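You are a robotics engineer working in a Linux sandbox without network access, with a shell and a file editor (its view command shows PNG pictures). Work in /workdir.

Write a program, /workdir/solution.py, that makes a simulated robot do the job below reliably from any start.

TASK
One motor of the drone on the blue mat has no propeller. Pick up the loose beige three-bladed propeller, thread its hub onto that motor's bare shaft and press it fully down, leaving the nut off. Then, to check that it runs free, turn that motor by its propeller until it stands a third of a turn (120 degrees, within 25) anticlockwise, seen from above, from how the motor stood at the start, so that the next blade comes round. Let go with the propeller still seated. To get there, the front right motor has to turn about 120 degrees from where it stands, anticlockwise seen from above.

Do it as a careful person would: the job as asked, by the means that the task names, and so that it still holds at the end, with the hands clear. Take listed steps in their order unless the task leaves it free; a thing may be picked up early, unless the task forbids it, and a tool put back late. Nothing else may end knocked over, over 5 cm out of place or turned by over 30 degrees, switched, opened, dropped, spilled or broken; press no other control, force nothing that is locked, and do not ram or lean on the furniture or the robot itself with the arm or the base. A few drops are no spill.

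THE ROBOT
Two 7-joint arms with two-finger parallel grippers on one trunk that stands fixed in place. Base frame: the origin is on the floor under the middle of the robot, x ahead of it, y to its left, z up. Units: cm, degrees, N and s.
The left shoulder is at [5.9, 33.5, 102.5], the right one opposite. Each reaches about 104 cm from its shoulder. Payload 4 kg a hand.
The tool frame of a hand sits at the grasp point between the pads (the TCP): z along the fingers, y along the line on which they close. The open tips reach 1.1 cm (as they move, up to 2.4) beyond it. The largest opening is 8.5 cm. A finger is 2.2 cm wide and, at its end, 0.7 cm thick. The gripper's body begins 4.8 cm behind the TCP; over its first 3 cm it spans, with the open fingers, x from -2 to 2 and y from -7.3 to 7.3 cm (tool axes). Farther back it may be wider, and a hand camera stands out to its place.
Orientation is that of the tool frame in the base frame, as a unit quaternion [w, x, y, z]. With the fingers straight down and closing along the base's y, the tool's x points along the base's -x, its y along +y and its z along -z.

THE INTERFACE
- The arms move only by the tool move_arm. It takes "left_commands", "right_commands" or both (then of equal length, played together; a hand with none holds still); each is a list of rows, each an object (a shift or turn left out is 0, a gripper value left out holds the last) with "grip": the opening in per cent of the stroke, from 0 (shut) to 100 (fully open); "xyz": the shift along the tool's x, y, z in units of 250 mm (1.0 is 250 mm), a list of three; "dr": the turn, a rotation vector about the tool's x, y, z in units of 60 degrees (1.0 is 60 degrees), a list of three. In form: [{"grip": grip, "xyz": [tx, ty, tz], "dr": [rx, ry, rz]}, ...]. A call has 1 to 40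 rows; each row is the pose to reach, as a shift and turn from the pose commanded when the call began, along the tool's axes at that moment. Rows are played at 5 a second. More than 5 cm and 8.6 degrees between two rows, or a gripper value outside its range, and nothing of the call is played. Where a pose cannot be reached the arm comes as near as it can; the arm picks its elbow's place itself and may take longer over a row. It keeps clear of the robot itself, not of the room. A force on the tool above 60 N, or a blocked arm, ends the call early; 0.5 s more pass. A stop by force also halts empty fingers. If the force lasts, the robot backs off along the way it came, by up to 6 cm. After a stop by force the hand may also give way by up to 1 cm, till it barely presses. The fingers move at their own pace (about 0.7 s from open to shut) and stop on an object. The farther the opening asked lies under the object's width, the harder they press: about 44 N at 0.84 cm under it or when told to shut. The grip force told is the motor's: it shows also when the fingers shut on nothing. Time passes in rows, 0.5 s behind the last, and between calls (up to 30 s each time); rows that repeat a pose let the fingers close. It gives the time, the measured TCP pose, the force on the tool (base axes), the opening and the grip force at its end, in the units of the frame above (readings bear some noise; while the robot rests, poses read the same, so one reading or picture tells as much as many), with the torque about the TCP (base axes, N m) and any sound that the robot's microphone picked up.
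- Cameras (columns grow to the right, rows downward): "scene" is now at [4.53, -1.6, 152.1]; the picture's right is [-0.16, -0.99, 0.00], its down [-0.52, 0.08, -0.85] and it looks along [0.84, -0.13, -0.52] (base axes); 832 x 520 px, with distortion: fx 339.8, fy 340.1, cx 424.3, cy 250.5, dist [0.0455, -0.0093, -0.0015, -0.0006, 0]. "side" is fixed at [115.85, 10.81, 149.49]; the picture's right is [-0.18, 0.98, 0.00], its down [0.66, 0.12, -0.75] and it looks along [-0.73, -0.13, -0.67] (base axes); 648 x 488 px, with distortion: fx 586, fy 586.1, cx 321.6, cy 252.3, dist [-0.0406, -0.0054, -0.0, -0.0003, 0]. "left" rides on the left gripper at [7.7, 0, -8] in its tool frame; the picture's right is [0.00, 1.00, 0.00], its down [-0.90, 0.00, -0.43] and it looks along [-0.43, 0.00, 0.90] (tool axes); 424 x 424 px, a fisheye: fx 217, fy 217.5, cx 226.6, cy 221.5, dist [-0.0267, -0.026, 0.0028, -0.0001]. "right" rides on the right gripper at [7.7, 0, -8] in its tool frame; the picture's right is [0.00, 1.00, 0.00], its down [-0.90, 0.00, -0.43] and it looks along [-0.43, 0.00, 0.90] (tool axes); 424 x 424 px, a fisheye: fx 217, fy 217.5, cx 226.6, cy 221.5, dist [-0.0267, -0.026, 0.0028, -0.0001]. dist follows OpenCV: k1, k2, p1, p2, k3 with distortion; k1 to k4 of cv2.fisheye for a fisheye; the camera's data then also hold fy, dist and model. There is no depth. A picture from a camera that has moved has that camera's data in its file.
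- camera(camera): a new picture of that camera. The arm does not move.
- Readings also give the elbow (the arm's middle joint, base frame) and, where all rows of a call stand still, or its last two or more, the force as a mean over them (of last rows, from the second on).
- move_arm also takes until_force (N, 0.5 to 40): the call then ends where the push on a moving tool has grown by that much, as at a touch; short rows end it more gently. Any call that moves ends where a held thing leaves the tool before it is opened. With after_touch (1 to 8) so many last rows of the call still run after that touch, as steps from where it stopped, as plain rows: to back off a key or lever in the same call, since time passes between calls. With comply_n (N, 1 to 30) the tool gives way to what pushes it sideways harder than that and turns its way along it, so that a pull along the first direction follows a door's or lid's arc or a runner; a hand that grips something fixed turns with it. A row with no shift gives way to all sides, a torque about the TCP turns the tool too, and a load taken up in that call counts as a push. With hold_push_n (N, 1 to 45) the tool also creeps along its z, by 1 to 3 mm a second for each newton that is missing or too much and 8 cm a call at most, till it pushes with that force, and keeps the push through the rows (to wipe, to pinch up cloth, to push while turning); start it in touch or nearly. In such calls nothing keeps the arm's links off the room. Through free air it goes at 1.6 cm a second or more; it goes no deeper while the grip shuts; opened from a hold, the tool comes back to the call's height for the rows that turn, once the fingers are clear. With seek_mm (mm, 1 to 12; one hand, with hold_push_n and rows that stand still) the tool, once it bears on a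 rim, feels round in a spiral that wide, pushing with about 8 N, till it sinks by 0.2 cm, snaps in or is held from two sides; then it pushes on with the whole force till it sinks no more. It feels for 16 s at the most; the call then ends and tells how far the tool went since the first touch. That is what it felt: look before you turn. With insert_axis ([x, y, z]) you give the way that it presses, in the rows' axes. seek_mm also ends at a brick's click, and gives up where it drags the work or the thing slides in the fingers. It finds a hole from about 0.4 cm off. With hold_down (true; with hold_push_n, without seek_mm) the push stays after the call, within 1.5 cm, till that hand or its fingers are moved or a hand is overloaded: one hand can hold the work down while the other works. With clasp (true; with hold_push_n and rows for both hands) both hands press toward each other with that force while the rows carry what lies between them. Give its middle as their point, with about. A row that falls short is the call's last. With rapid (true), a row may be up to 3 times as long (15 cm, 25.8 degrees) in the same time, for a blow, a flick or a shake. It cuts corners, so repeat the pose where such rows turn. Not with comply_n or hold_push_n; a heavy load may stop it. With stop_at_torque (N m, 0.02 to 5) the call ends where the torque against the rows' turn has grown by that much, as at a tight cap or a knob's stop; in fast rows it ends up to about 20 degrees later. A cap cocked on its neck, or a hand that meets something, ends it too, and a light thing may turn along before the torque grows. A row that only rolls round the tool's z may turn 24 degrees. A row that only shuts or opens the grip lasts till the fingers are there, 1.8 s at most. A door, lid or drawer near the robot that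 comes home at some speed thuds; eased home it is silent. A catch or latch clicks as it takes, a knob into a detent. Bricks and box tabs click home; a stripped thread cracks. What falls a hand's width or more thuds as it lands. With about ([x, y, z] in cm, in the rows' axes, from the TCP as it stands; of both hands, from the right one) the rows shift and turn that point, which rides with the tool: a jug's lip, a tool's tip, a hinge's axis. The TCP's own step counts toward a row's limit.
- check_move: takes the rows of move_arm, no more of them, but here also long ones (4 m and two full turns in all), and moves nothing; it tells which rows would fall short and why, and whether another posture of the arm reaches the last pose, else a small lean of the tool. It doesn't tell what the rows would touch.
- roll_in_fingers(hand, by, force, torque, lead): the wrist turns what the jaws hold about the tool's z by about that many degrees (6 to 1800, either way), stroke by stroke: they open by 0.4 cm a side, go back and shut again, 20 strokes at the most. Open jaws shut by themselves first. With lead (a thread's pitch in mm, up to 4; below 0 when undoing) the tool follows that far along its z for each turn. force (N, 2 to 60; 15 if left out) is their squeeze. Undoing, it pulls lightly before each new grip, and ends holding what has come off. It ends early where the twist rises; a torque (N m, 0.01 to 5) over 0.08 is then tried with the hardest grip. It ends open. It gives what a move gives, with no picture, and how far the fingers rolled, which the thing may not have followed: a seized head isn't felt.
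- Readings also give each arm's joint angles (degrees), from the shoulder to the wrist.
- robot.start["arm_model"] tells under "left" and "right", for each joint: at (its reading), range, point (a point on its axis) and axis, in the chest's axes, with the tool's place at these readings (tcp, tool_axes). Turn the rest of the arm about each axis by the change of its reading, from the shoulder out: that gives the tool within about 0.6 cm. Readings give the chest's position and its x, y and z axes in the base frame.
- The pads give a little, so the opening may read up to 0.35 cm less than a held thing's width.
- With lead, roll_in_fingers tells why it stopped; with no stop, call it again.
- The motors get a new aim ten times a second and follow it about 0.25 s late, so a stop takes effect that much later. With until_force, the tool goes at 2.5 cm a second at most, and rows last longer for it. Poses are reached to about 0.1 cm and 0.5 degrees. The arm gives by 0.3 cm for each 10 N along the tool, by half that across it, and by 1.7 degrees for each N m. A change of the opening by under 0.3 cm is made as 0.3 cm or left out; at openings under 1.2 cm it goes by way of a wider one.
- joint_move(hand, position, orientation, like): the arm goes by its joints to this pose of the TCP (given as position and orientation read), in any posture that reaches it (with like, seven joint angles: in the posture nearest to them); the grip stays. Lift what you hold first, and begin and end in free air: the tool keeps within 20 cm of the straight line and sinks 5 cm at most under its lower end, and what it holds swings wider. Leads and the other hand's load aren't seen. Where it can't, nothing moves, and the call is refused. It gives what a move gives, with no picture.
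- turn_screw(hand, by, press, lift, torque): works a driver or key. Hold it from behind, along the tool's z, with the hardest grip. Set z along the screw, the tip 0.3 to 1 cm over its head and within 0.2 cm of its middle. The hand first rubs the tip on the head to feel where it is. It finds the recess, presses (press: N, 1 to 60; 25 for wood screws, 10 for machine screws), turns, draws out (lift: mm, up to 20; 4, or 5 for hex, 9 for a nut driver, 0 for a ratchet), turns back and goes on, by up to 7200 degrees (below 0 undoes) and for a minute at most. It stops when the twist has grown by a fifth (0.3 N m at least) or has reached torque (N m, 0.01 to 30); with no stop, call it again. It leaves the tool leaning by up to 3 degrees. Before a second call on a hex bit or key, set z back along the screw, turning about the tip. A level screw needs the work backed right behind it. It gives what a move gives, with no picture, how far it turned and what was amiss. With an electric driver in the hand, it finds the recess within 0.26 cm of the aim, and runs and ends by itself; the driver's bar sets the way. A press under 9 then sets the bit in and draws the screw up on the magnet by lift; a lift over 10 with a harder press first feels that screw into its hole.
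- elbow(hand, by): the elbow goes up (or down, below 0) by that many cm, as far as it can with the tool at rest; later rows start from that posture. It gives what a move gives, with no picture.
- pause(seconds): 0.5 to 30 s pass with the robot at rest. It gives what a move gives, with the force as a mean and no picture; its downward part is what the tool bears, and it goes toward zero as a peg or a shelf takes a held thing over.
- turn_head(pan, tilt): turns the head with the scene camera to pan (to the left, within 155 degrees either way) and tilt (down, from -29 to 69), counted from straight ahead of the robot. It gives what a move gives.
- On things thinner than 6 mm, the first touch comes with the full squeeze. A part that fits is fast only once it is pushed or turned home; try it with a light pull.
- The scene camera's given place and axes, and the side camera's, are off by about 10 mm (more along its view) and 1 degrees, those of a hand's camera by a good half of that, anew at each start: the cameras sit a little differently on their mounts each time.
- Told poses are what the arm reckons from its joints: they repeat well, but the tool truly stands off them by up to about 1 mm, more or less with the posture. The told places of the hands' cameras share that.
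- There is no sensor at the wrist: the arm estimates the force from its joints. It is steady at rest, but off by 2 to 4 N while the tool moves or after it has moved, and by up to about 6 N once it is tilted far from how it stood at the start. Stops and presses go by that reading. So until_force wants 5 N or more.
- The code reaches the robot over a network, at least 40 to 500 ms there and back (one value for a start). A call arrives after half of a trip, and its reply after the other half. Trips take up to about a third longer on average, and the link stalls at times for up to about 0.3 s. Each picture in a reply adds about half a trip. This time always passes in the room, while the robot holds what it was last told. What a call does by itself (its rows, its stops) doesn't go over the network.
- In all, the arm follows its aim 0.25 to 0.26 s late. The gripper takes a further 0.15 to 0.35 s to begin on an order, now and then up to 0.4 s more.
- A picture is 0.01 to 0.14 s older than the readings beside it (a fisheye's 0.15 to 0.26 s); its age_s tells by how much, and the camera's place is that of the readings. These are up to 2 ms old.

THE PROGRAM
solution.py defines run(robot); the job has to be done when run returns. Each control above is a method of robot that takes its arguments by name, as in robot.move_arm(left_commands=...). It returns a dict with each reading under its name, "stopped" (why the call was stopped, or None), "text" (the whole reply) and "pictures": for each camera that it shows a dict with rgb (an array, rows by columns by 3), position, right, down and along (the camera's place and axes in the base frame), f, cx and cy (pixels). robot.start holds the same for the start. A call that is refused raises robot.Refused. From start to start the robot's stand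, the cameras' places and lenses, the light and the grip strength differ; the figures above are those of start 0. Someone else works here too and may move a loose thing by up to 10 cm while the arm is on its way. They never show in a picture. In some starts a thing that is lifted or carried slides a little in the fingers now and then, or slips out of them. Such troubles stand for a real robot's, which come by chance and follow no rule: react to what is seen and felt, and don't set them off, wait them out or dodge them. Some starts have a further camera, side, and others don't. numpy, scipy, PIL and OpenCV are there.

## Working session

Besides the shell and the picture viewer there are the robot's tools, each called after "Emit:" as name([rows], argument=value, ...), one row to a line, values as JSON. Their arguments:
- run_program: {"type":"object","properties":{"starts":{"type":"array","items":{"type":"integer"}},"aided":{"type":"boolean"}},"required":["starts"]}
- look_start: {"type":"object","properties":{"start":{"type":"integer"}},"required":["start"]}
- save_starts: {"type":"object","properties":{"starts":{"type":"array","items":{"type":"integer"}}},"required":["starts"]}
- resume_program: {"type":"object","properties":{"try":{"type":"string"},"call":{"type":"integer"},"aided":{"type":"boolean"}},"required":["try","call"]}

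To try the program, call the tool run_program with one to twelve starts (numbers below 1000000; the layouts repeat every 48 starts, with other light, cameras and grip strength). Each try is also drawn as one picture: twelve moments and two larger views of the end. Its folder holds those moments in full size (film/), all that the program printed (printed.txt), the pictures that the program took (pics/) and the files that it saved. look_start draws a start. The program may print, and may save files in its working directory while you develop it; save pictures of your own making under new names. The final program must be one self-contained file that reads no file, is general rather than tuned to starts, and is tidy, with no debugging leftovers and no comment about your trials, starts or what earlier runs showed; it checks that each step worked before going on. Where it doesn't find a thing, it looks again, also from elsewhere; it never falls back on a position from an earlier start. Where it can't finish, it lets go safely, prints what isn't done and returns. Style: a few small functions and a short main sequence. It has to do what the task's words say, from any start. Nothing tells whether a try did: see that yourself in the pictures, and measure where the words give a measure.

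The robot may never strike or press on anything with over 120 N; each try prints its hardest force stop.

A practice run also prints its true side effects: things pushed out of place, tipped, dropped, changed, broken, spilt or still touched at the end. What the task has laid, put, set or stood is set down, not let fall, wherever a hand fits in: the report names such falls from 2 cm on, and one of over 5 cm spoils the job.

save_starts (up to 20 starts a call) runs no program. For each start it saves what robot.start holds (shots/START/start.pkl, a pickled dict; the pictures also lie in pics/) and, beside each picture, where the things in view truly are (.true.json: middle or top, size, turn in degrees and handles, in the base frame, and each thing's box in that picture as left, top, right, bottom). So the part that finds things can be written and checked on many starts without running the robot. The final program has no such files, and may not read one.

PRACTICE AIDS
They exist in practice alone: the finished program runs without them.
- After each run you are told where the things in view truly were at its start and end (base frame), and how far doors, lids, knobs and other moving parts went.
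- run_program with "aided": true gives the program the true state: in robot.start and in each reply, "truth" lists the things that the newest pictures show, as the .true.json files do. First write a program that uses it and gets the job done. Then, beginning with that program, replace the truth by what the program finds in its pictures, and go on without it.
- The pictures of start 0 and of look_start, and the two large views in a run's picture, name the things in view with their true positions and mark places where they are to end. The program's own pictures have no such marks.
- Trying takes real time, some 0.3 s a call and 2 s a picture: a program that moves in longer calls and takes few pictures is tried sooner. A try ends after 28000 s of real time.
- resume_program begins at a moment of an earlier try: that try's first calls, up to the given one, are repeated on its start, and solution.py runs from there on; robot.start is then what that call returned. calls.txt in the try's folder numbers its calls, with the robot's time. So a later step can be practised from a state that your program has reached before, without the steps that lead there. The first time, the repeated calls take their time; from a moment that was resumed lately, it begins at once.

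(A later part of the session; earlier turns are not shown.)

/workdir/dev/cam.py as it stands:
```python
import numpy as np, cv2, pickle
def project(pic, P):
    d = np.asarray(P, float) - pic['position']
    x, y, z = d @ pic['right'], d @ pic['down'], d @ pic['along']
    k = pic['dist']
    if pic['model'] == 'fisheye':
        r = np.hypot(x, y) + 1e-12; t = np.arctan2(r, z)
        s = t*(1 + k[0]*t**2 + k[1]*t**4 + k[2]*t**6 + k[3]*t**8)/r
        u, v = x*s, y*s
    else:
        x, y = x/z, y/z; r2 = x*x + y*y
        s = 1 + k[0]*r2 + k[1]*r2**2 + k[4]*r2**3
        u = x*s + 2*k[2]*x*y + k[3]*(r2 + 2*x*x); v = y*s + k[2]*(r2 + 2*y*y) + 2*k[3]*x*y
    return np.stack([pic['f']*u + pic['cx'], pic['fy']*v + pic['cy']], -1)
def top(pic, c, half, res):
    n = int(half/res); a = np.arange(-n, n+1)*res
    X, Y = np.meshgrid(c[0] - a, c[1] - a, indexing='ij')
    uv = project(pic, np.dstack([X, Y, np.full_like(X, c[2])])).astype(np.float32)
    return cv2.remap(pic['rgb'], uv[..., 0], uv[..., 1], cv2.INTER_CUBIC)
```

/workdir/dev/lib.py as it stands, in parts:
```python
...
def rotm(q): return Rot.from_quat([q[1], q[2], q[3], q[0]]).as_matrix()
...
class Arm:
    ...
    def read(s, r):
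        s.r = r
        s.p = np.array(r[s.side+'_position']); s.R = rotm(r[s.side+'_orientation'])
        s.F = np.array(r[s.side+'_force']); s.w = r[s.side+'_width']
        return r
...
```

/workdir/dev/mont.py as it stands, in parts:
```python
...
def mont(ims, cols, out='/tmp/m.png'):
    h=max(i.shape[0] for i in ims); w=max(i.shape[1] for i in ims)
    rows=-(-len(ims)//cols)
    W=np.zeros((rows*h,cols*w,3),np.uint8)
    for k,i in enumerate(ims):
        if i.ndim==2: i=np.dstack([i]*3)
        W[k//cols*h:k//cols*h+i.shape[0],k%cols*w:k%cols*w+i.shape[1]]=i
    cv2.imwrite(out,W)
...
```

Emit:
run_program(starts=[0,1,2,3,4], aided=true)

```text
start 0: the program ran to its end; ended at 58 s after 40 calls; force stops 0; side effects: none; picture: runs/005_start0/film.png
truly, at the start (base frame, cm): front right motor middle [80.3, -8.0, 83.1], turned to -0.0 degrees (shut 0.0, open 360.0); propeller middle [67.3, 4.5, 80.4], turned -90.0 degrees; printed camera mount middle [74.5, 12.0, 81.2], turned -90.0 degrees; circuit board middle [75.0, 19.0, 80.6], turned -90.0 degrees; circuit board middle [75.0, 24.0, 80.6], turned -82.0 degrees
truly, at the end (base frame, cm): front right motor middle [80.3, -8.0, 83.1], turned to -0.0 degrees (shut 0.0, open 360.0); propeller middle [67.3, 4.5, 80.4], turned -90.0 degrees; racing drone middle [86.8, -17.2, 85.3], turned 116.0 degrees; front battery strap middle [89.1, -17.3, 86.5], turned to -0.0 degrees (shut -12.0, open 35.0); propeller nut middle [79.8, -26.1, 84.8], turned -90.0 degrees; propeller middle [79.6, -27.5, 84.2], turned -90.0 degrees; front left motor middle [79.8, -26.1, 83.1], turned to -0.0 degrees (shut 0.0, open 360.0); rear battery strap middle [91.7, -16.7, 86.5], turned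 to 0.0 degrees (shut -12.0, open 35.0); brass insert middle [74.5, 12.0, 82.2], slid to 0.0 (shut 0.0, open 0.5); propeller nut middle [93.9, -8.4, 84.9], turned -90.0 degrees; propeller middle [94.7, -7.6, 84.2], turned -90.0 degrees; rear right motor middle [93.9, -8.4, 83.1], turned to -0.0 degrees (shut 0.0, open 360.0); printed camera mount middle [74.5, 12.0, 81.2], turned -90.0 degrees; silicone work mat middle [89.7, -17.5, 80.8], turned -90.0 degrees; solder reel middle [84.5, 12.0, 84.3], turned to -0.0 degrees (shut 0.0, open 360.0); solder dispenser middle [83.6, 12.0, 82.9], turned -90.0 degrees
truly, parts that move: front right motor turns from 0 (shut) to 360 (open) degrees: -0 at the start, -0 to -0 on the way, -0 at the end; front left motor turns from 0 (shut) to 360 (open) degrees: -0 at the start, -0 to -0 on the way, -0 at the end; front battery strap turns from -12 (shut) to 35 (open) degrees: -0 at the start, -0 to -0 on the way, -0 at the end; rear battery strap turns from -12 (shut) to 35 (open) degrees: 0 at the start, 0 to 0 on the way, 0 at the end; solder reel turns from 0 (shut) to 360 (open) degrees: -0 at the start, -0 to -0 on the way, -0 at the end; rear right motor turns from 0 (shut) to 360 (open) degrees: -0 at the start, -0 to -0 on the way, -0 at the end; brass insert slides from 0 (shut) to 5 (open) mm: 0 at the start, 0 to 0 on the way, 0 at the end; outer screw box lid turns from 0 (shut) to 150 (open) degrees: -0 at the start, -0 to -0 on the way, -0 at the end
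9 p [70.12 -1.63 97.72] F [-0.8 -2.8 -0.4] M [0.04, -0.14, 0.2] w 8.51 ff 0.2 q [6.6, 41.8, -36.7, 77.4, 44.6, 37.1, 17.3] stop None
c3 right t 20.1 p [70.14 -1.63 93.82] F [ 0.8 -1.4 -0.4] M [0.04, 0.09, 0.1] w 8.51 ff 0.0 q [14.4, 50.0, -28.3, 57.6, 27.2, 58.1, -15.3] stop None
c4 right t 23.1 p [76.17 -1.71 93.74] F [-2.  -3.  -0.3] M [-0.13, -0.25, 0.17] w 8.51 ff 0.0 q [29.9, 43.2, 10.7, 90.9, 35.9, -11.3, -39.5] stop None
c5 right t 26.2 p [73.15 -1.59 93.74] F [ 0.4 -2.4  0.7] M [0.17, 0.16, 0.14] w 8.51 ff 0.0 q [50.1, 50.2, 27.6, 66.1, 14.2, 41.4, -60.4] stop None
c6 right t 30.1 p [73.14 -1.7  93.78] F [-2.4 -1.8 -0.9] M [0.11, -0.45, -0.12] w 8.51 ff 0.0 q [-7.7, 56.0, -48.8, 68.0, 18.3, 36.8, 34.6] stop None
p0 right t 33.5 p [65.99  4.72 85.35] F [-0.9 -1.9 -0.1] M [0.22, -0.1, 0.17] w 8.51 ff 0.0 q [55.5, 50.8, 25.6, 79.6, 8.6, 26.0, -50.1] stop None
p1 right t 36.9 p [66.03  9.7  85.39] F [ 0.6 -2.  -0.5] M [-0.1, 0.09, 0.08] w 8.51 ff 0.1 q [46.2, 53.0, 2.2, 69.6, 38.0, 37.8, -71.7] stop None
p2 right t 39.3 p [66.   -0.33 85.43] F [-0.4 -3.3 -0.3] M [0.1, -0.05, 0.33] w 8.51 ff 0.0 q [41.0, 45.6, 6.0, 86.5, 41.0, 25.2, -71.9] stop None
p3 right t 41.4 p [71.01  4.68 86.37] F [ 0.  -3.2 -0.6] M [0.1, -0.08, 0.23] w 8.51 ff 0.0 q [38.9, 52.7, 0.8, 68.4, 36.8, 35.8, -64.5] stop None
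b0 right t 44.2 p [83.25 -2.08 91.08] F [ 0.2 -2.4 -0.8] M [0.07, 0.02, 0.2] w 8.51 ff 0.1 q [24.7, 60.2, -8.1, 43.2, 30.1, 48.0, -41.6] stop None
b1 right t 46.0 p [83.26 -1.96 91.14] F [-0.6 -2.2  1.2] M [0.06, 0.13, 0.21] w 3.44 ff 0.1 q [25.0, 60.6, -8.0, 42.3, 30.2, 48.9, -41.4] stop None
b2 right t 47.9 p [83.38 -1.97 91.09] F [-0.3 -1.  -0.4] M [-0.14, -0.04, 0.1] w 1.37 ff 0.0 q [25.0, 60.8, -8.0, 41.9, 30.1, 49.0, -41.2] stop None
b3 right t 49.7 p [83.28 -2.01 91.07] F [-1.3 -2.2 -0.6] M [0.04, -0.14, 0.2] w 0.0 ff 35.6 q [24.8, 60.4, -8.1, 42.9, 30.0, 48.1, -41.5] stop None
m0 right t 52.0 p [80.23 -8.06 88.15] F [ 0.  -1.8  0.2] M [0.05, 0.08, 0.03] w 8.47 ff 0.0 q [20.5, 53.7, -7.3, 62.9, 34.3, 35.4, -46.5] stop None
m1 right t 53.8 p [77.34 -7.97 88.1 ] F [ 0.8 -3.6 -0.5] M [0.34, 0.1, 0.22] w 8.47 ff 0.1 q [22.0, 50.1, -5.5, 70.8, 35.2, 31.3, -49.9] stop None
m2 right t 55.9 p [77.31 -4.04 88.07] F [-1.6 -2.3 -1.3] M [0.09, -0.4, 0.2] w 8.47 ff 0.1 q [26.5, 52.3, -4.0, 66.0, 34.9, 34.8, -52.4] stop None
m3 right t 57.9 p [73.27 -7.89 88.16] F [-0.5 -2.7  0.3] M [0.24, 0.04, 0.21] w 8.47 ff 0.2 q [26.1, 45.6, -1.1, 80.2, 36.6, 26.9, -55.8] stop None

start 1: the program ran to its end; ended at 60 s after 40 calls; force stops 0; side effects: none; picture: runs/005_start1/film.png
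truly, at the start (base frame, cm): front right motor middle [80.3, -3.0, 83.1], turned to -0.0 degrees (shut 0.0, open 360.0)
truly, at the end (base frame, cm): front right motor middle [80.3, -3.0, 83.1], turned to -0.0 degrees (shut 0.0, open 360.0); propeller middle [67.3, 9.5, 80.4], turned -90.0 degrees; racing drone middle [86.8, -12.2, 85.3], turned 116.0 degrees; front battery strap middle [89.1, -12.3, 86.5], turned to -0.0 degrees (shut -12.0, open 35.0); propeller nut middle [79.8, -21.1, 84.8], turned -90.0 degrees; propeller middle [79.6, -22.5, 84.2], turned -90.0 degrees; front left motor middle [79.8, -21.1, 83.1], turned to -0.0 degrees (shut 0.0, open 360.0); rear battery strap middle [91.7, -11.7, 86.5], turned to 0.0 degrees (shut -12.0, open 35.0); brass insert middle [74.5, 17.0, 82.2], slid to 0.0 (shut 0.0, open 0.5); propeller nut middle [93.9, -3.4, 84.9], turned -90.0 degrees; propeller middle [94.7, -2.6, 84.2], turned -90.0 degrees; rear right motor middle [93.9, -3.4, 83.1], turned to -0.0 degrees (shut 0.0, open 360.0); printed camera mount middle [74.5, 17.0, 81.2], turned -90.0 degrees; silicone work mat middle [89.7, -12.5, 80.8], turned -90.0 degrees; solder reel middle [84.5, 17.0, 84.3], turned to -0.0 degrees (shut 0.0, open 360.0); solder dispenser middle [83.6, 17.0, 82.9], turned -90.0 degrees
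truly, parts that move: front right motor turns from 0 (shut) to 360 (open) degrees: -0 at the start, -0 to -0 on the way, -0 at the end; front left motor turns from 0 (shut) to 360 (open) degrees: -0 at the start, -0 to -0 on the way, -0 at the end; front battery strap turns from -12 (shut) to 35 (open) degrees: -0 at the start, -0 to -0 on the way, -0 at the end; rear battery strap turns from -12 (shut) to 35 (open) degrees: 0 at the start, 0 to 0 on the way, 0 at the end; solder reel turns from 0 (shut) to 360 (open) degrees: -0 at the start, -0 to -0 on the way, -0 at the end; rear right motor turns from 0 (shut) to 360 (open) degrees: -0 at the start, -0 to -0 on the way, -0 at the end; brass insert slides from 0 (shut) to 5 (open) mm: 0 at the start, 0 to 0 on the way, 0 at the end; outer screw box lid turns from 0 (shut) to 150 (open) degrees: -0 at the start, -0 to -0 on the way, -0 at the end
11  3.32 97.75] F [ 0.3 -0.8  0.9] M [-0.05, 0.21, 0.21] w 8.53 ff 0.1 q [24.8, 40.3, -11.1, 72.1, 18.9, 34.2, 31.3] stop None
c3 right t 20.0 p [70.18  3.38 93.75] F [0.2 0.  0.5] M [-0.16, 0.05, 0.1] w 8.53 ff 0.0 q [29.6, 50.6, -1.8, 51.2, 4.0, 58.4, -6.9] stop None
c4 right t 22.8 p [76.12  3.34 93.72] F [ 0.  -0.8  2.9] M [-0.31, 0.33, 0.32] w 8.53 ff 0.1 q [32.7, 45.3, 7.2, 85.5, 6.8, -5.2, -12.5] stop None
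c5 right t 27.0 p [73.15  3.34 93.72] F [0.2 0.9 1.3] M [-0.37, 0.17, 0.17] w 8.53 ff 0.0 q [50.1, 53.9, 23.1, 56.6, 17.6, 48.5, -64.2] stop None
c6 right t 30.8 p [73.15  3.31 93.77] F [-1.5  0.4  2. ] M [-0.35, 0.17, -0.02] w 8.53 ff 0.0 q [-1.1, 56.7, -46.4, 64.3, 19.7, 36.7, 30.1] stop None
p0 right t 35.4 p [66.07  9.75 85.45] F [-0.2  0.1  2. ] M [-0.32, 0.04, 0.19] w 8.53 ff 0.1 q [45.3, 53.1, 0.1, 69.6, 41.2, 38.5, -74.3] stop None
p1 right t 38.3 p [65.92 14.67 85.35] F [-0.9 -0.7  2.6] M [-0.12, 0.03, 0.3] w 8.53 ff 0.1 q [38.6, 60.1, -23.6, 58.5, 60.8, 53.2, -80.9] stop None
p2 right t 40.7 p [66.05  4.72 85.49] F [-0.5  1.2  0.4] M [-0.29, -0.03, 0.17] w 8.53 ff 0.1 q [30.3, 51.5, -21.5, 77.7, 65.0, 43.0, -86.4] stop None
p3 right t 43.0 p [70.98  9.72 86.34] F [-1.3 -0.4  0.2] M [-0.16, -0.04, 0.28] w 8.53 ff 0.1 q [32.4, 59.5, -23.9, 58.3, 60.0, 50.4, -74.9] stop None
b0 right t 45.5 p [83.27  2.97 91.12] F [0.3 0.  0.2] M [-0.29, 0.02, 0.07] w 8.53 ff 0.1 q [25.0, 68.0, -29.1, 29.6, 51.6, 59.7, -46.6] stop None
b1 right t 47.8 p [83.35  3.07 91.1 ] F [ 0.2 -0.2  0.7] M [-0.23, 0.07, 0.16] w 3.41 ff 0.1 q [25.1, 68.1, -29.1, 29.3, 51.6, 59.7, -46.6] stop None
b2 right t 49.6 p [83.32  2.96 91.11] F [-0.1  0.4  0.1] M [-0.31, 0.0, 0.05] w 1.4 ff 0.0 q [24.7, 67.8, -29.2, 30.2, 51.6, 59.2, -46.3] stop None
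b3 right t 51.4 p [83.31  2.96 91.06] F [-0.3  0.6  0.7] M [-0.34, 0.07, 0.07] w 0.0 ff 31.6 q [24.9, 68.0, -29.0, 29.7, 51.6, 59.6, -46.7] stop None
m0 right t 53.6 p [80.26 -3.   88.21] F [0.6 0.9 0.3] M [-0.38, 0.0, 0.18] w 8.53 ff 0.2 q [17.0, 59.6, -28.3, 55.7, 57.3, 47.0, -58.9] stop None
m1 right t 55.4 p [77.31 -3.04 88.08] F [1.3 1.2 0.9] M [-0.21, 0.1, 0.14] w 8.53 ff 0.0 q [17.3, 55.8, -26.5, 64.1, 58.7, 43.8, -64.2] stop None
m2 right t 57.4 p [77.29  1.04 88.08] F [-0.2 -1.1  0.9] M [-0.16, -0.01, 0.38] w 8.53 ff 0.1 q [21.8, 58.4, -26.2, 57.7, 57.4, 47.5, -63.6] stop None
m3 right t 59.3 p [73.24 -2.97 88.09] F [-0.2  1.4  1.6] M [-0.36, 0.21, 0.25] w 8.53 ff 0.0 q [18.3, 51.4, -25.4, 73.2, 61.1, 41.7, -71.8] stop None

start 2: the program ran to its end; ended at 51 s after 40 calls; force stops 0; side effects: none; picture: runs/005_start2/film.png
truly, at the start (base frame, cm): front right motor middle [75.3, -3.0, 83.1], turned to -0.0 degrees (shut 0.0, open 360.0); propeller middle [62.3, 9.5, 80.4], turned -90.0 degrees; printed camera mount middle [69.5, 17.0, 81.2], turned -90.0 degrees; circuit board middle [70.0, 24.0, 80.6], turned -90.0 degrees; circuit board middle [70.0, 29.0, 80.6], turned -82.0 degrees
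truly, at the end (base frame, cm): front right motor middle [75.3, -3.0, 83.1], turned to -0.0 degrees (shut 0.0, open 360.0); propeller middle [62.3, 9.5, 80.4], turned -90.0 degrees; racing drone middle [81.8, -12.2, 85.3], turned 117.0 degrees; front battery strap middle [84.1, -12.3, 86.5], turned to -0.0 degrees (shut -12.0, open 35.0); propeller nut middle [74.8, -21.1, 84.8], turned -90.0 degrees; propeller middle [74.6, -22.4, 84.2], turned -90.0 degrees; front left motor middle [74.8, -21.1, 83.1], turned to -0.0 degrees (shut 0.0, open 360.0); rear battery strap middle [86.7, -11.7, 86.5], turned to 0.0 degrees (shut -12.0, open 35.0); propeller nut middle [88.9, -3.3, 84.9], turned -90.0 degrees; propeller middle [89.7, -2.6, 84.2], turned -90.0 degrees; brass insert middle [69.5, 17.0, 82.2], slid to 0.0 (shut 0.0, open 0.5); rear right motor middle [88.9, -3.3, 83.1], turned to -0.0 degrees (shut 0.0, open 360.0); printed camera mount middle [69.5, 17.0, 81.2], turned -90.0 degrees; silicone work mat middle [84.8, -12.5, 80.8], turned -90.0 degrees; solder reel middle [79.5, 17.0, 84.3], turned to -0.0 degrees (shut 0.0, open 360.0); solder dispenser middle [78.6, 17.0, 82.9], turned -90.0 degrees
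truly, parts that move: front right motor turns from 0 (shut) to 360 (open) degrees: -0 at the start, -0 to -0 on the way, -0 at the end; front left motor turns from 0 (shut) to 360 (open) degrees: -0 at the start, -0 to -0 on the way, -0 at the end; front battery strap turns from -12 (shut) to 35 (open) degrees: -0 at the start, -0 to -0 on the way, -0 at the end; rear battery strap turns from -12 (shut) to 35 (open) degrees: 0 at the start, 0 to 0 on the way, 0 at the end; rear right motor turns from 0 (shut) to 360 (open) degrees: -0 at the start, -0 to -0 on the way, -0 at the end; rear left motor turns from 0 (shut) to 360 (open) degrees: -0 at the start, -0 to -0 on the way, -0 at the end; solder reel turns from 0 (shut) to 360 (open) degrees: -0 at the start, -0 to -0 on the way, -0 at the end; brass insert slides from 0 (shut) to 5 (open) mm: 0 at the start, 0 to 0 on the way, 0 at the end
.9 -1.2 -1.2] M [0.19, -0.08, 0.02] w 8.52 ff 0.1 q [36.0, 34.3, 3.9, 82.5, 5.8, 28.7, 37.4] stop None
c3 right t 17.9 p [65.16  3.4  93.75] F [-0.6 -1.1  0. ] M [-0.02, -0.12, 0.1] w 8.52 ff 0.2 q [39.4, 43.9, 13.7, 65.3, -9.1, 51.8, -1.8] stop None
c4 right t 20.2 p [71.18  3.26 93.73] F [-3.2 -1.8 -3.4] M [0.29, -0.39, -0.07] w 8.52 ff 0.1 q [34.3, 41.0, 5.2, 95.4, -12.5, -11.1, 6.0] stop None
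c5 right t 23.5 p [68.15  3.36 93.78] F [-2.5 -1.3 -1.9] M [0.01, -0.34, 0.18] w 8.52 ff 0.0 q [69.5, 57.8, 59.3, 68.5, -21.2, 45.1, -43.3] stop None
c6 right t 26.9 p [68.16  3.33 93.73] F [-2.3 -0.8 -2.5] M [0.25, -0.36, -0.05] w 8.52 ff 0.2 q [7.0, 45.4, -24.1, 77.0, -16.3, 29.5, 52.6] stop None
p0 right t 31.5 p [61.75  9.03 86.33] F [-2.5 -1.8 -2. ] M [0.27, -0.52, 0.1] w 8.52 ff 0.0 q [53.5, 46.8, 13.1, 82.8, 28.9, 25.9, -63.6] stop None
p1 right t 32.5 p [61.75  9.01 86.31] F [-2.5 -1.7 -2. ] M [0.24, -0.52, 0.09] w 8.52 ff 0.0 q [53.5, 46.8, 13.1, 82.8, 28.9, 25.9, -63.5] stop None
p2 right t 34.1 p [60.93  4.74 85.49] F [-2.8 -1.2 -0.6] M [0.29, -0.16, 0.04] w 8.52 ff 0.1 q [56.4, 46.1, 18.6, 87.8, 28.3, 25.1, -70.0] stop None
p3 right t 37.6 p [64.34  8.02 86.03] F [-1.4 -1.  -2.9] M [0.22, -0.4, 0.08] w 8.52 ff 0.1 q [30.0, 53.8, -30.0, 74.8, 70.1, 50.3, -89.5] stop None
b0 right t 40.0 p [78.24  2.94 91.11] F [-2.5 -0.9 -1.9] M [0.16, -0.24, -0.1] w 8.52 ff 0.0 q [21.4, 61.0, -35.4, 49.3, 62.4, 56.1, -60.9] stop None
b1 right t 41.9 p [78.36  3.02 91.16] F [-1.1 -0.4 -1. ] M [0.12, -0.19, -0.03] w 3.43 ff 0.1 q [21.5, 61.2, -35.4, 48.7, 62.3, 56.3, -60.5] stop None
b2 right t 43.2 p [78.27  3.02 91.  ] F [-1.6 -0.6 -1.4] M [0.16, -0.34, -0.05] w 1.33 ff 0.0 q [21.4, 61.2, -35.4, 48.8, 62.1, 56.2, -60.9] stop None
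b3 right t 44.6 p [78.26  3.02 91.14] F [-2.  -0.4 -2.1] M [0.18, -0.32, -0.19] w 0.0 ff 30.1 q [21.4, 61.2, -35.4, 48.8, 62.0, 56.3, -60.8] stop None
m0 right t 46.4 p [75.38 -3.11 88.17] F [-1.  -1.3 -1.4] M [0.29, -0.11, 0.19] w 8.52 ff 0.0 q [15.1, 54.7, -31.8, 69.0, 65.8, 45.2, -70.1] stop None
m1 right t 48.0 p [72.31 -3.01 88.07] F [-1.6 -0.7 -2. ] M [0.08, -0.49, -0.05] w 8.52 ff 0.1 q [15.3, 52.1, -32.1, 75.2, 67.9, 44.7, -76.0] stop None
m2 right t 49.6 p [72.32  1.07 88.18] F [-1.7 -2.4 -1. ] M [0.29, -0.42, 0.18] w 8.52 ff 0.0 q [20.0, 54.2, -31.4, 70.0, 67.1, 47.3, -76.5] stop None
m3 right t 51.2 p [68.3  -3.09 88.06] F [-1.6 -1.3 -1.8] M [0.13, -0.44, -0.02] w 8.52 ff 0.0 q [16.7, 48.0, -30.6, 83.7, 70.5, 42.7, -83.7] stop None

start 3: the program ran to its end; ended at 58 s after 40 calls; force stops 0; side effects: none; picture: runs/005_start3/film.png
truly, at the start (base frame, cm): front right motor middle [75.3, -13.0, 83.1], turned to -0.0 degrees (shut 0.0, open 360.0)
truly, at the end (base frame, cm): front right motor middle [75.3, -13.0, 83.1], turned to -0.0 degrees (shut 0.0, open 360.0); propeller middle [62.3, -0.5, 80.4], turned -90.0 degrees; racing drone middle [81.8, -22.2, 85.3], turned 116.0 degrees; front battery strap middle [84.1, -22.3, 86.5], turned to -0.0 degrees (shut -12.0, open 35.0); propeller nut middle [74.8, -31.1, 84.8], turned -90.0 degrees; propeller middle [74.6, -32.5, 84.2], turned -90.0 degrees; front left motor middle [74.8, -31.1, 83.1], turned to -0.0 degrees (shut 0.0, open 360.0); rear battery strap middle [86.7, -21.7, 86.5], turned to 0.0 degrees (shut -12.0, open 35.0); propeller nut middle [88.9, -13.4, 84.9], turned -90.0 degrees; brass insert middle [69.5, 7.0, 82.2], slid to 0.0 (shut 0.0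, open 0.5); propeller middle [89.7, -12.6, 84.2], turned -90.0 degrees; rear right motor middle [88.9, -13.4, 83.1], turned to -0.0 degrees (shut 0.0, open 360.0); printed camera mount middle [69.5, 7.0, 81.2], turned -90.0 degrees; silicone work mat middle [84.7, -22.5, 80.8], turned -90.0 degrees; solder reel middle [79.5, 7.0, 84.3], turned to -0.0 degrees (shut 0.0, open 360.0); solder dispenser middle [78.6, 7.0, 82.9], turned -90.0 degrees
truly, parts that move: front right motor turns from 0 (shut) to 360 (open) degrees: -0 at the start, -0 to -0 on the way, -0 at the end; front left motor turns from 0 (shut) to 360 (open) degrees: -0 at the start, -0 to -0 on the way, -0 at the end; front battery strap turns from -12 (shut) to 35 (open) degrees: -0 at the start, -0 to -0 on the way, -0 at the end; rear battery strap turns from -12 (shut) to 35 (open) degrees: 0 at the start, 0 to 0 on the way, 0 at the end; solder reel turns from 0 (shut) to 360 (open) degrees: -0 at the start, -0 to -0 on the way, -0 at the end; rear right motor turns from 0 (shut) to 360 (open) degrees: -0 at the start, -0 to -0 on the way, -0 at the end; brass insert slides from 0 (shut) to 5 (open) mm: 0 at the start, 0 to 0 on the way, 0 at the end; outer screw box lid turns from 0 (shut) to 150 (open) degrees: -0 at the start, -0 to -0 on the way, -0 at the end
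] F [ 0.  -2.2  0.7] M [0.14, 0.14, 0.15] w 8.51 ff 0.2 q [0.6, 33.6, -35.9, 91.8, 42.0, 29.4, 18.0] stop None
c3 right t 19.7 p [65.13 -6.65 93.71] F [ 0.5 -0.5  0.5] M [-0.08, 0.22, 0.15] w 8.51 ff 0.1 q [8.6, 40.7, -27.8, 76.3, 25.2, 48.3, -16.1] stop None
c4 right t 22.6 p [71.18 -6.66 93.83] F [ 1.1 -1.6  0.3] M [-0.04, 0.17, 0.15] w 8.51 ff 0.0 q [27.1, 37.0, 10.2, 104.5, 27.4, -18.5, -28.1] stop None
c5 right t 25.6 p [68.12 -6.66 93.69] F [-0.3 -0.9  0.6] M [-0.05, 0.26, 0.18] w 8.51 ff 0.1 q [60.6, 45.2, 43.8, 85.1, -0.6, 29.9, -48.7] stop None
c6 right t 29.5 p [68.14 -6.61 93.71] F [ 1.6 -1.2  1.7] M [0.01, 0.33, 0.06] w 8.51 ff 0.1 q [-15.9, 49.5, -48.8, 82.8, 12.4, 30.2, 39.6] stop None
p0 right t 33.0 p [60.99 -0.27 85.46] F [ 0.1 -2.5  1.2] M [0.23, 0.31, 0.24] w 8.51 ff 0.0 q [63.2, 45.9, 36.2, 95.9, -8.3, 17.0, -35.3] stop None
p1 right t 35.0 p [60.98  4.65 85.38] F [-0.2 -0.3  0.3] M [-0.11, 0.09, 0.04] w 8.51 ff 0.1 q [67.4, 49.9, 38.6, 88.6, -9.0, 22.6, -39.4] stop None
p2 right t 37.5 p [61.   -5.32 85.39] F [ 0.  -1.2  0.2] M [-0.06, 0.16, 0.2] w 8.51 ff 0.1 q [58.0, 42.3, 33.4, 102.5, -7.0, 11.3, -31.3] stop None
p3 right t 39.8 p [66.03 -0.24 86.43] F [ 0.6 -1.1  1.4] M [0.06, 0.33, 0.09] w 8.51 ff 0.0 q [56.5, 47.9, 33.1, 87.1, -7.7, 21.2, -32.4] stop None
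b0 right t 42.4 p [78.29 -7.03 91.12] F [ 0.1 -0.3  0.6] M [-0.14, 0.25, 0.02] w 8.51 ff 0.0 q [37.3, 50.9, 25.4, 65.8, -8.0, 34.2, -21.2] stop None
b1 right t 44.8 p [78.27 -6.97 91.09] F [ 0.  -0.6 -0.1] M [-0.04, 0.23, 0.06] w 3.43 ff 0.1 q [37.4, 50.7, 25.2, 66.7, -8.0, 32.9, -20.8] stop None
b2 right t 46.6 p [78.32 -7.07 91.09] F [-0.9 -0.2  0.3] M [-0.09, 0.13, 0.14] w 1.35 ff 0.0 q [36.9, 50.5, 24.7, 67.0, -8.3, 32.6, -20.4] stop None
b3 right t 48.5 p [78.26 -6.93 91.12] F [-1.3 -2.2  0.5] M [0.16, 0.07, 0.33] w 0.0 ff 32.4 q [37.5, 50.9, 25.5, 66.1, -8.0, 33.8, -21.4] stop None
m0 right t 50.7 p [ 75.35 -13.01  88.07] F [-0.1 -0.4  0.6] M [-0.01, 0.25, 0.15] w 8.48 ff 0.1 q [33.1, 46.5, 21.7, 81.4, -8.1, 21.4, -15.6] stop None
m1 right t 52.8 p [ 72.35 -13.02  88.14] F [ 0.7 -1.4  0.7] M [0.11, 0.37, 0.27] w 8.48 ff 0.1 q [35.7, 43.5, 22.8, 87.9, -7.7, 18.1, -16.6] stop None
m2 right t 54.9 p [72.24 -9.04 88.04] F [ 1.1 -2.1 -0.3] M [0.14, 0.21, 0.26] w 8.48 ff 0.1 q [40.8, 45.7, 25.7, 84.4, -7.9, 21.0, -20.8] stop None
m3 right t 56.9 p [ 68.34 -12.88  88.13] F [ 0.4 -0.4  0.9] M [0.02, 0.28, 0.16] w 8.48 ff 0.0 q [39.7, 40.1, 24.7, 96.0, -7.1, 14.1, -18.5] stop None

start 4: the program ran to its end; ended at 58 s after 40 calls; force stops 0; side effects: none; picture: runs/005_start4/film.png
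truly, at the start (base frame, cm): front right motor middle [75.3, -8.0, 83.1], turned to -0.0 degrees (shut 0.0, open 360.0); propeller middle [62.3, 4.5, 80.4], turned -90.0 degrees; printed camera mount middle [69.5, 12.0, 81.2], turned -90.0 degrees; circuit board middle [70.0, 19.0, 80.6], turned -90.0 degrees; propeller nut middle [74.8, -26.1, 84.8], turned -90.0 degrees; circuit board middle [70.0, 24.0, 80.6], turned -82.0 degrees; propeller middle [74.6, -27.4, 84.2], turned -90.0 degrees; front left motor middle [74.8, -26.1, 83.1], turned to -0.0 degrees (shut 0.0, open 360.0); solder reel middle [79.5, 12.0, 84.3], turned to -0.0 degrees (shut 0.0, open 360.0)
truly, at the end (base frame, cm): front right motor middle [75.3, -8.0, 83.1], turned to -0.0 degrees (shut 0.0, open 360.0); propeller middle [62.3, 4.5, 80.4], turned -90.0 degrees; racing drone middle [81.8, -17.2, 85.3], turned 117.0 degrees; front battery strap middle [84.1, -17.3, 86.5], turned to -0.0 degrees (shut -12.0, open 35.0); propeller nut middle [74.8, -26.1, 84.8], turned -90.0 degrees; propeller middle [74.6, -27.4, 84.2], turned -90.0 degrees; front left motor middle [74.8, -26.1, 83.1], turned to -0.0 degrees (shut 0.0, open 360.0); rear battery strap middle [86.7, -16.7, 86.5], turned to 0.0 degrees (shut -12.0, open 35.0); propeller nut middle [88.9, -8.3, 84.9], turned -90.0 degrees; brass insert middle [69.5, 12.0, 82.2], slid to 0.0 (shut 0.0, open 0.5); propeller middle [89.7, -7.6, 84.2], turned -90.0 degrees; rear right motor middle [88.9, -8.3, 83.1], turned to -0.0 degrees (shut 0.0, open 360.0); printed camera mount middle [69.5, 12.0, 81.2], turned -90.0 degrees; silicone work mat middle [84.8, -17.5, 80.8], turned -90.0 degrees; solder reel middle [79.5, 12.0, 84.3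], turned to -0.0 degrees (shut 0.0, open 360.0); solder dispenser middle [78.6, 12.0, 82.9], turned -90.0 degrees
truly, parts that move: front right motor turns from 0 (shut) to 360 (open) degrees: -0 at the start, -0 to -0 on the way, -0 at the end; front left motor turns from 0 (shut) to 360 (open) degrees: -0 at the start, -0 to -0 on the way, -0 at the end; solder reel turns from 0 (shut) to 360 (open) degrees: -0 at the start, -0 to -0 on the way, -0 at the end; front battery strap turns from -12 (shut) to 35 (open) degrees: -0 at the start, -0 to -0 on the way, -0 at the end; rear battery strap turns from -12 (shut) to 35 (open) degrees: 0 at the start, 0 to 0 on the way, 0 at the end; rear right motor turns from 0 (shut) to 360 (open) degrees: -0 at the start, -0 to -0 on the way, -0 at the end; brass insert slides from 0 (shut) to 5 (open) mm: 0 at the start, 0 to 0 on the way, 0 at the end; outer screw box lid turns from 0 (shut) to 150 (open) degrees: -0 at the start, -0 to -0 on the way, -0 at the end
ff 0.0 q [14.0, 33.7, -24.1, 87.4, 34.8, 29.6, 18.5] stop None
c3 right t 19.7 p [65.08 -1.68 93.71] F [-0.1  0.3 -1.8] M [-0.17, -0.31, -0.01] w 8.51 ff 0.0 q [19.6, 41.6, -16.5, 71.2, 16.3, 49.3, -13.4] stop None
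c4 right t 22.5 p [71.15 -1.64 93.79] F [ 0.8  1.5 -1. ] M [-0.25, -0.05, -0.45] w 8.51 ff 0.0 q [34.2, 39.0, 12.4, 100.5, 18.5, -14.7, -24.3] stop None
c5 right t 29.4 p [68.78 -1.67 93.78] F [ 3.   0.9 -2. ] M [-0.28, -0.04, -0.12] w 8.51 ff 0.0 q [10.1, 54.6, -57.0, 82.8, -85.5, -67.2, 80.9] stop None
c6 right t 33.3 p [68.2  -1.63 93.68] F [ 0.5  1.  -0.9] M [-0.09, 0.03, -0.12] w 8.51 ff 0.1 q [-17.0, 80.5, -101.1, 79.5, -94.8, -62.9, 175.4] stop None
p0 right t 36.3 p [62.05  3.8  86.5 ] F [ 1.4 -0.3 -3. ] M [0.0, -0.19, 0.14] w 8.51 ff 0.1 q [6.0, 70.5, -78.0, 89.9, -73.3, -76.8, 88.5] stop None
p1 right t 37.7 p [61.97  3.77 86.49] F [ 0.8  1.3 -1.7] M [-0.22, -0.06, -0.15] w 8.51 ff 0.0 q [6.0, 70.4, -78.0, 90.1, -73.3, -76.8, 88.5] stop None
p2 right t 39.7 p [61.06 -0.28 85.42] F [ 1.6  0.4 -1.5] M [-0.11, 0.09, -0.05] w 8.51 ff 0.0 q [4.5, 70.1, -77.2, 93.4, -74.3, -81.1, 79.8] stop None
p3 right t 41.3 p [63.12  1.97 85.84] F [ 0.7  1.  -2.6] M [-0.12, -0.26, -0.08] w 8.51 ff 0.1 q [7.4, 70.7, -76.3, 86.4, -75.1, -80.1, 83.9] stop None
b0 right t 44.2 p [78.34 -2.19 91.14] F [ 0.5 -0.1 -3.5] M [-0.02, -0.33, 0.01] w 8.51 ff 0.2 q [5.9, 72.3, -78.4, 57.6, -79.2, -74.2, 113.4] stop None
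b1 right t 46.0 p [78.23 -1.98 91.16] F [ 0.5 -0.3 -1.3] M [-0.09, -0.09, 0.03] w 3.44 ff 0.0 q [6.1, 72.3, -78.3, 57.6, -79.3, -74.3, 113.3] stop None
b2 right t 47.9 p [78.33 -1.98 91.06] F [ 1.   0.1 -3.2] M [-0.04, -0.23, 0.02] w 1.36 ff 0.1 q [5.9, 72.4, -78.3, 57.6, -79.3, -73.9, 113.9] stop None
b3 right t 49.7 p [78.27 -2.03 91.13] F [ 0.1 -0.1 -3.1] M [0.01, -0.4, -0.04] w 0.0 ff 22.1 q [6.0, 72.4, -78.5, 57.1, -79.8, -74.2, 114.5] stop None
m0 right t 51.9 p [75.26 -7.99 88.08] F [ 1.4  0.6 -3. ] M [-0.16, -0.11, -0.09] w 8.51 ff 0.0 q [-4.1, 71.8, -77.9, 74.7, -76.7, -72.2, 105.1] stop None
m1 right t 53.8 p [72.35 -7.96 88.18] F [ 1.2  0.1 -2. ] M [-0.21, -0.05, -0.07] w 8.51 ff 0.1 q [-5.3, 70.7, -78.7, 80.8, -76.4, -73.9, 100.5] stop None
m2 right t 55.8 p [72.29 -4.02 88.04] F [-0.1  0.7 -2.5] M [-0.07, -0.31, -0.02] w 8.51 ff 0.0 q [0.2, 71.0, -77.2, 76.3, -77.0, -74.4, 99.9] stop None
m3 right t 57.9 p [68.33 -7.98 88.14] F [ 2.3  1.  -3.6] M [-0.19, -0.08, -0.13] w 8.51 ff 0.1 q [-6.4, 69.0, -79.3, 89.0, -76.0, -75.8, 93.7] stop None
```

```bash
cd /workdir; cat > dev/ba.py <<'E'
import sys; sys.path.insert(0,'/workdir/dev')
from cam import *; from mont import mont
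from lib import rotm
from scipy.optimize import least_squares
from scipy.spatial.transform import Rotation as Rot
from scipy.sparse import lil_matrix
def load(run):
    S=pickle.load(open(f'{run}/shots.pkl','rb')); d={}
    for t,c,r in S:
        p=dict(r['pictures'][c]); p['r']=r
        if c in('left','right'): p['tcp']=np.array(r[c+'_position']); p['R']=rotm(r[c+'_orientation']); p['w']=r[c+'_width']
        d[t]=p
    return d
def fix(p,x):
    q=dict(p); C=np.column_stack([p['right'],p['down'],p['along']])
    q['position']=p['position']+p['R']@x[:3]
    C=C@Rot.from_rotvec(x[3:6]).as_matrix()
    q['right'],q['down'],q['along']=C.T
    return q
def ray(p,uv):
    uv=np.asarray(uv,float)
    x=(uv[...,0]-p['cx'])/p['f']; y=(uv[...,1]-p['cy'])/p['fy']; r=np.hypot(x,y)+1e-12; t=r.copy(); k=p['dist']
    for _ in range(15): t=r/(1+k[0]*t**2+k[1]*t**4+k[2]*t**6+k[3]*t**8)
    s=np.sin(t)/r
    return (x*s)[...,None]*p['right']+(y*s)[...,None]*p['down']+np.cos(t)[...,None]*p['along']
def feats(p,c):
    res=.08; half=24
    im=top(p,c,half,res); g=cv2.cvtColor(im,cv2.COLOR_RGB2GRAY)
    g=np.uint8(255*(g/255.)**.6)
    kp,de=cv2.SIFT_create(contrastThreshold=.015).detectAndCompute(g,None)
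    xy=np.array([k.pt for k in kp]); n=int(half/res)
    P=np.column_stack([c[0]-(xy[:,1]-n)*res,c[1]-(xy[:,0]-n)*res,np.full(len(xy),c[2])])
    uv=project(p,P)
    ok=(np.hypot(uv[:,0]-p['cx'],uv[:,1]-p['cy'])<185)
    return P[ok],uv[ok],de[ok]
def matches(ps,c):
    F=[feats(p,c) for p in ps]; out=[]
    for i in range(len(ps)):
        for j in range(i):
            m=cv2.BFMatcher().knnMatch(F[i][2],F[j][2],k=2)
            m=[(a.queryIdx,a.trainIdx) for a,b in m if a.distance<.7*b.distance and np.linalg.norm(F[i][0][a.queryIdx]-F[j][0][a.trainIdx])<2.5]
            if len(m)>5:
                a,b=np.array(m).T; out.append((i,j,F[i][1][a],F[j][1][b]))
    return out
def epi(ps,ms,x):
    q=[fix(p,x) for p in ps]; r=[]
    for i,j,a,b in ms:
        da,db=ray(q[i],a),ray(q[j],b); t=q[j]['position']-q[i]['position']
        e=np.cross(da,db)@t
        r.append(217*e/np.sqrt((np.cross(t,da)**2).sum(1)+(np.cross(t,db)**2).sum(1)))
    return np.concatenate(r)
def calib(ps,c):
    ms=matches(ps,c)
    s=least_squares(lambda x:epi(ps,ms,x),np.zeros(6),loss='soft_l1',f_scale=.5)
    s=least_squares(lambda x:epi(ps,ms,x),s.x,loss='cauchy',f_scale=.4)
    return s.x,np.median(abs(s.fun)),len(s.fun)
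if __name__=='__main__':
    np.set_printoptions(precision=3,suppress=True)
    X={}
    for s in range(5):
        d=load(f'runs/005_start{s}')
        c=np.array([*d['c0']['tcp'][:2]+[5,0],80.5])
        for keys in (['c0','c1','c2','c3','c4','c5','c6','p0','p1','p2','p3','m0','m2','m3'],['c0','c1','c2','c3','c4','c5','c6'],['c0','c1','c2','c3','c4'],['c0','c1','c2','p0','m0']):
            x,e,n=calib([d[k] for k in keys],c); print(s,len(keys),x[:3],np.degrees(x[3:]),round(e,2),n)
            X.setdefault(s,x)
    pickle.dump(X,open('dev/X005.pkl','wb'))
E
python3 dev/ba.py; grep -n "" runs/005_start2/calls.txt | sed -n 17,21p
```

```text
17:17 31.5 s move_arm
18:18 31.6 s camera
19:19 32.5 s move_arm
20:20 32.6 s camera
21:21 34.1 s move_armTraceback (most recent call last):
  File "/workdir/dev/ba.py", line 61, in <module>
    d=load(f'runs/005_start{s}')
  File "/workdir/dev/ba.py", line 11, in load
    if c in('left','right'): p['tcp']=np.array(r[c+'_position']); p['R']=rotm(r[c+'_orientation']); p['w']=r[c+'_width']
                                               ~^^^^^^^^^^^^^^^
KeyError: 'right_position'
```

View /workdir/runs/005_start2/film/06_32s.png

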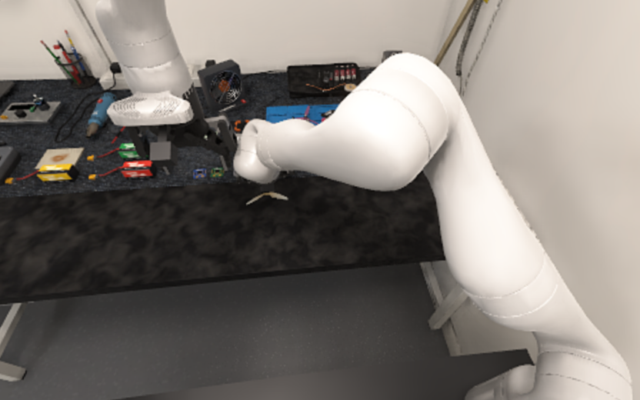

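```bash
cd /workdir; python3 - <<'E'
s=open('dev/ba.py').read()
s=s.replace("p['tcp']=np.array(r[c+'_position']); p['R']=rotm(r[c+'_orientation']); p['w']=r[c+'_width']","p['R']=np.column_stack([p['right'],p['down'],p['along']])@MOUNT.T; p['tcp']=p['position']-p['R']@[7.7,0,-8]")
s=s.replace("def load(run):","a=np.radians(25.5); MOUNT=np.array([[0,1,0],[-np.cos(a),0,-np.sin(a)],[-np.sin(a),0,np.cos(a)]]).T\ndef load(run):")
open('dev/ba.py','w').write(s)
E
time python3 dev/ba.py
```

```text
0 14 [-0.143  0.252 -0.331] [-0.5    0.598  0.022] 0.15 12832
0 7 [-0.159  0.296 -0.319] [-0.46   0.514  0.08 ] 0.12 4835
0 5 [-0.108  0.292 -0.307] [-0.516  0.543  0.006] 0.13 2068
0 5 [-0.045  0.333 -0.572] [-0.623  0.49  -0.086] 0.13 1041
1 14 [ 0.477  0.334 -0.481] [ 0.416 -0.021  0.348] 0.19 13512
1 7 [ 0.5    0.247 -0.488] [0.361 0.15  0.024] 0.15 5264
1 5 [ 0.539  0.226 -0.457] [0.301 0.144 0.182] 0.14 2118
1 5 [ 0.463  0.249 -0.392] [0.412 0.054 0.507] 0.17 1032
2 14 [ 0.067 -0.117 -0.036] [-0.59  -0.243  0.359] 0.17 13708
2 7 [ 0.093 -0.107 -0.013] [-0.696 -0.268  0.354] 0.16 4340
2 5 [ 0.094 -0.129 -0.022] [-0.705 -0.211  0.311] 0.18 1892
2 5 [ 0.119 -0.132 -0.095] [-0.637 -0.204  0.396] 0.16 1015
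3 14 [0.434 0.273 0.323] [-0.31   0.021 -0.127] 0.18 12350
3 7 [0.411 0.33  0.324] [-0.316 -0.104  0.09 ] 0.17 4786
3 5 [0.357 0.324 0.28 ] [-0.309 -0.047 -0.072] 0.15 1823
3 5 [0.51  0.279 0.158] [-0.369  0.052 -0.077] 0.15 983
4 14 [ 0.449 -0.28  -0.333] [ 0.139 -0.214 -0.425] 0.18 14719
4 7 [ 0.433 -0.279 -0.33 ] [ 0.145 -0.211 -0.39 ] 0.14 4763
4 5 [ 0.393 -0.283 -0.343] [ 0.131 -0.212 -0.366] 0.14 2016
4 5 [ 0.585 -0.453 -0.07 ] [-0.004  0.122 -0.549] 0.19 1125
real	1m4.289s
user	1m46.619s
sys	0m0.959s
```

```bash
cd /workdir; cat > /tmp/a.py <<'E'
import sys; sys.path.insert(0,'dev')
from ba import *
np.set_printoptions(precision=3,suppress=True)
X=pickle.load(open('dev/X005.pkl','rb'))
ims=[]
for s in (0,1,3,4):
    d=load(f'runs/005_start{s}'); d={k:fix(p,X[s]) for k,p in d.items()}
    for k,w in (('b0',8.51),('b1',3.43),('b2',1.36),('b3',0)):
        p=d[k]; S=5
        u0=int(p['cx'])-110 if k=='b0' else int(p['cx'])-45
        im=np.uint8(255*(p['rgb'][235:325,u0:u0+90]/255.)**.6)
        im=cv2.resize(im,None,fx=S,fy=S,interpolation=cv2.INTER_CUBIC)
        z={'b0':1.1,'b1':2.2,'b2':2.4,'b3':2.4}[k]
        for sg in(-1,1):
            for P in ([1.1,sg*w/2,z],[-1.1,sg*w/2,z],[1.1,sg*(w/2+.7),z],[1.1,sg*w/2,z-3.75]):
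                uv=(project(p,p['tcp']+p['R']@P)-[u0,235]+.5)*S-.5
                cv2.circle(im,tuple(np.int32(uv.round())),2,(255,255,0),-1)
        ims.append(im[...,::-1])
mont(ims,4)
E
python3 /tmp/a.py
```

```text
(no output)
```

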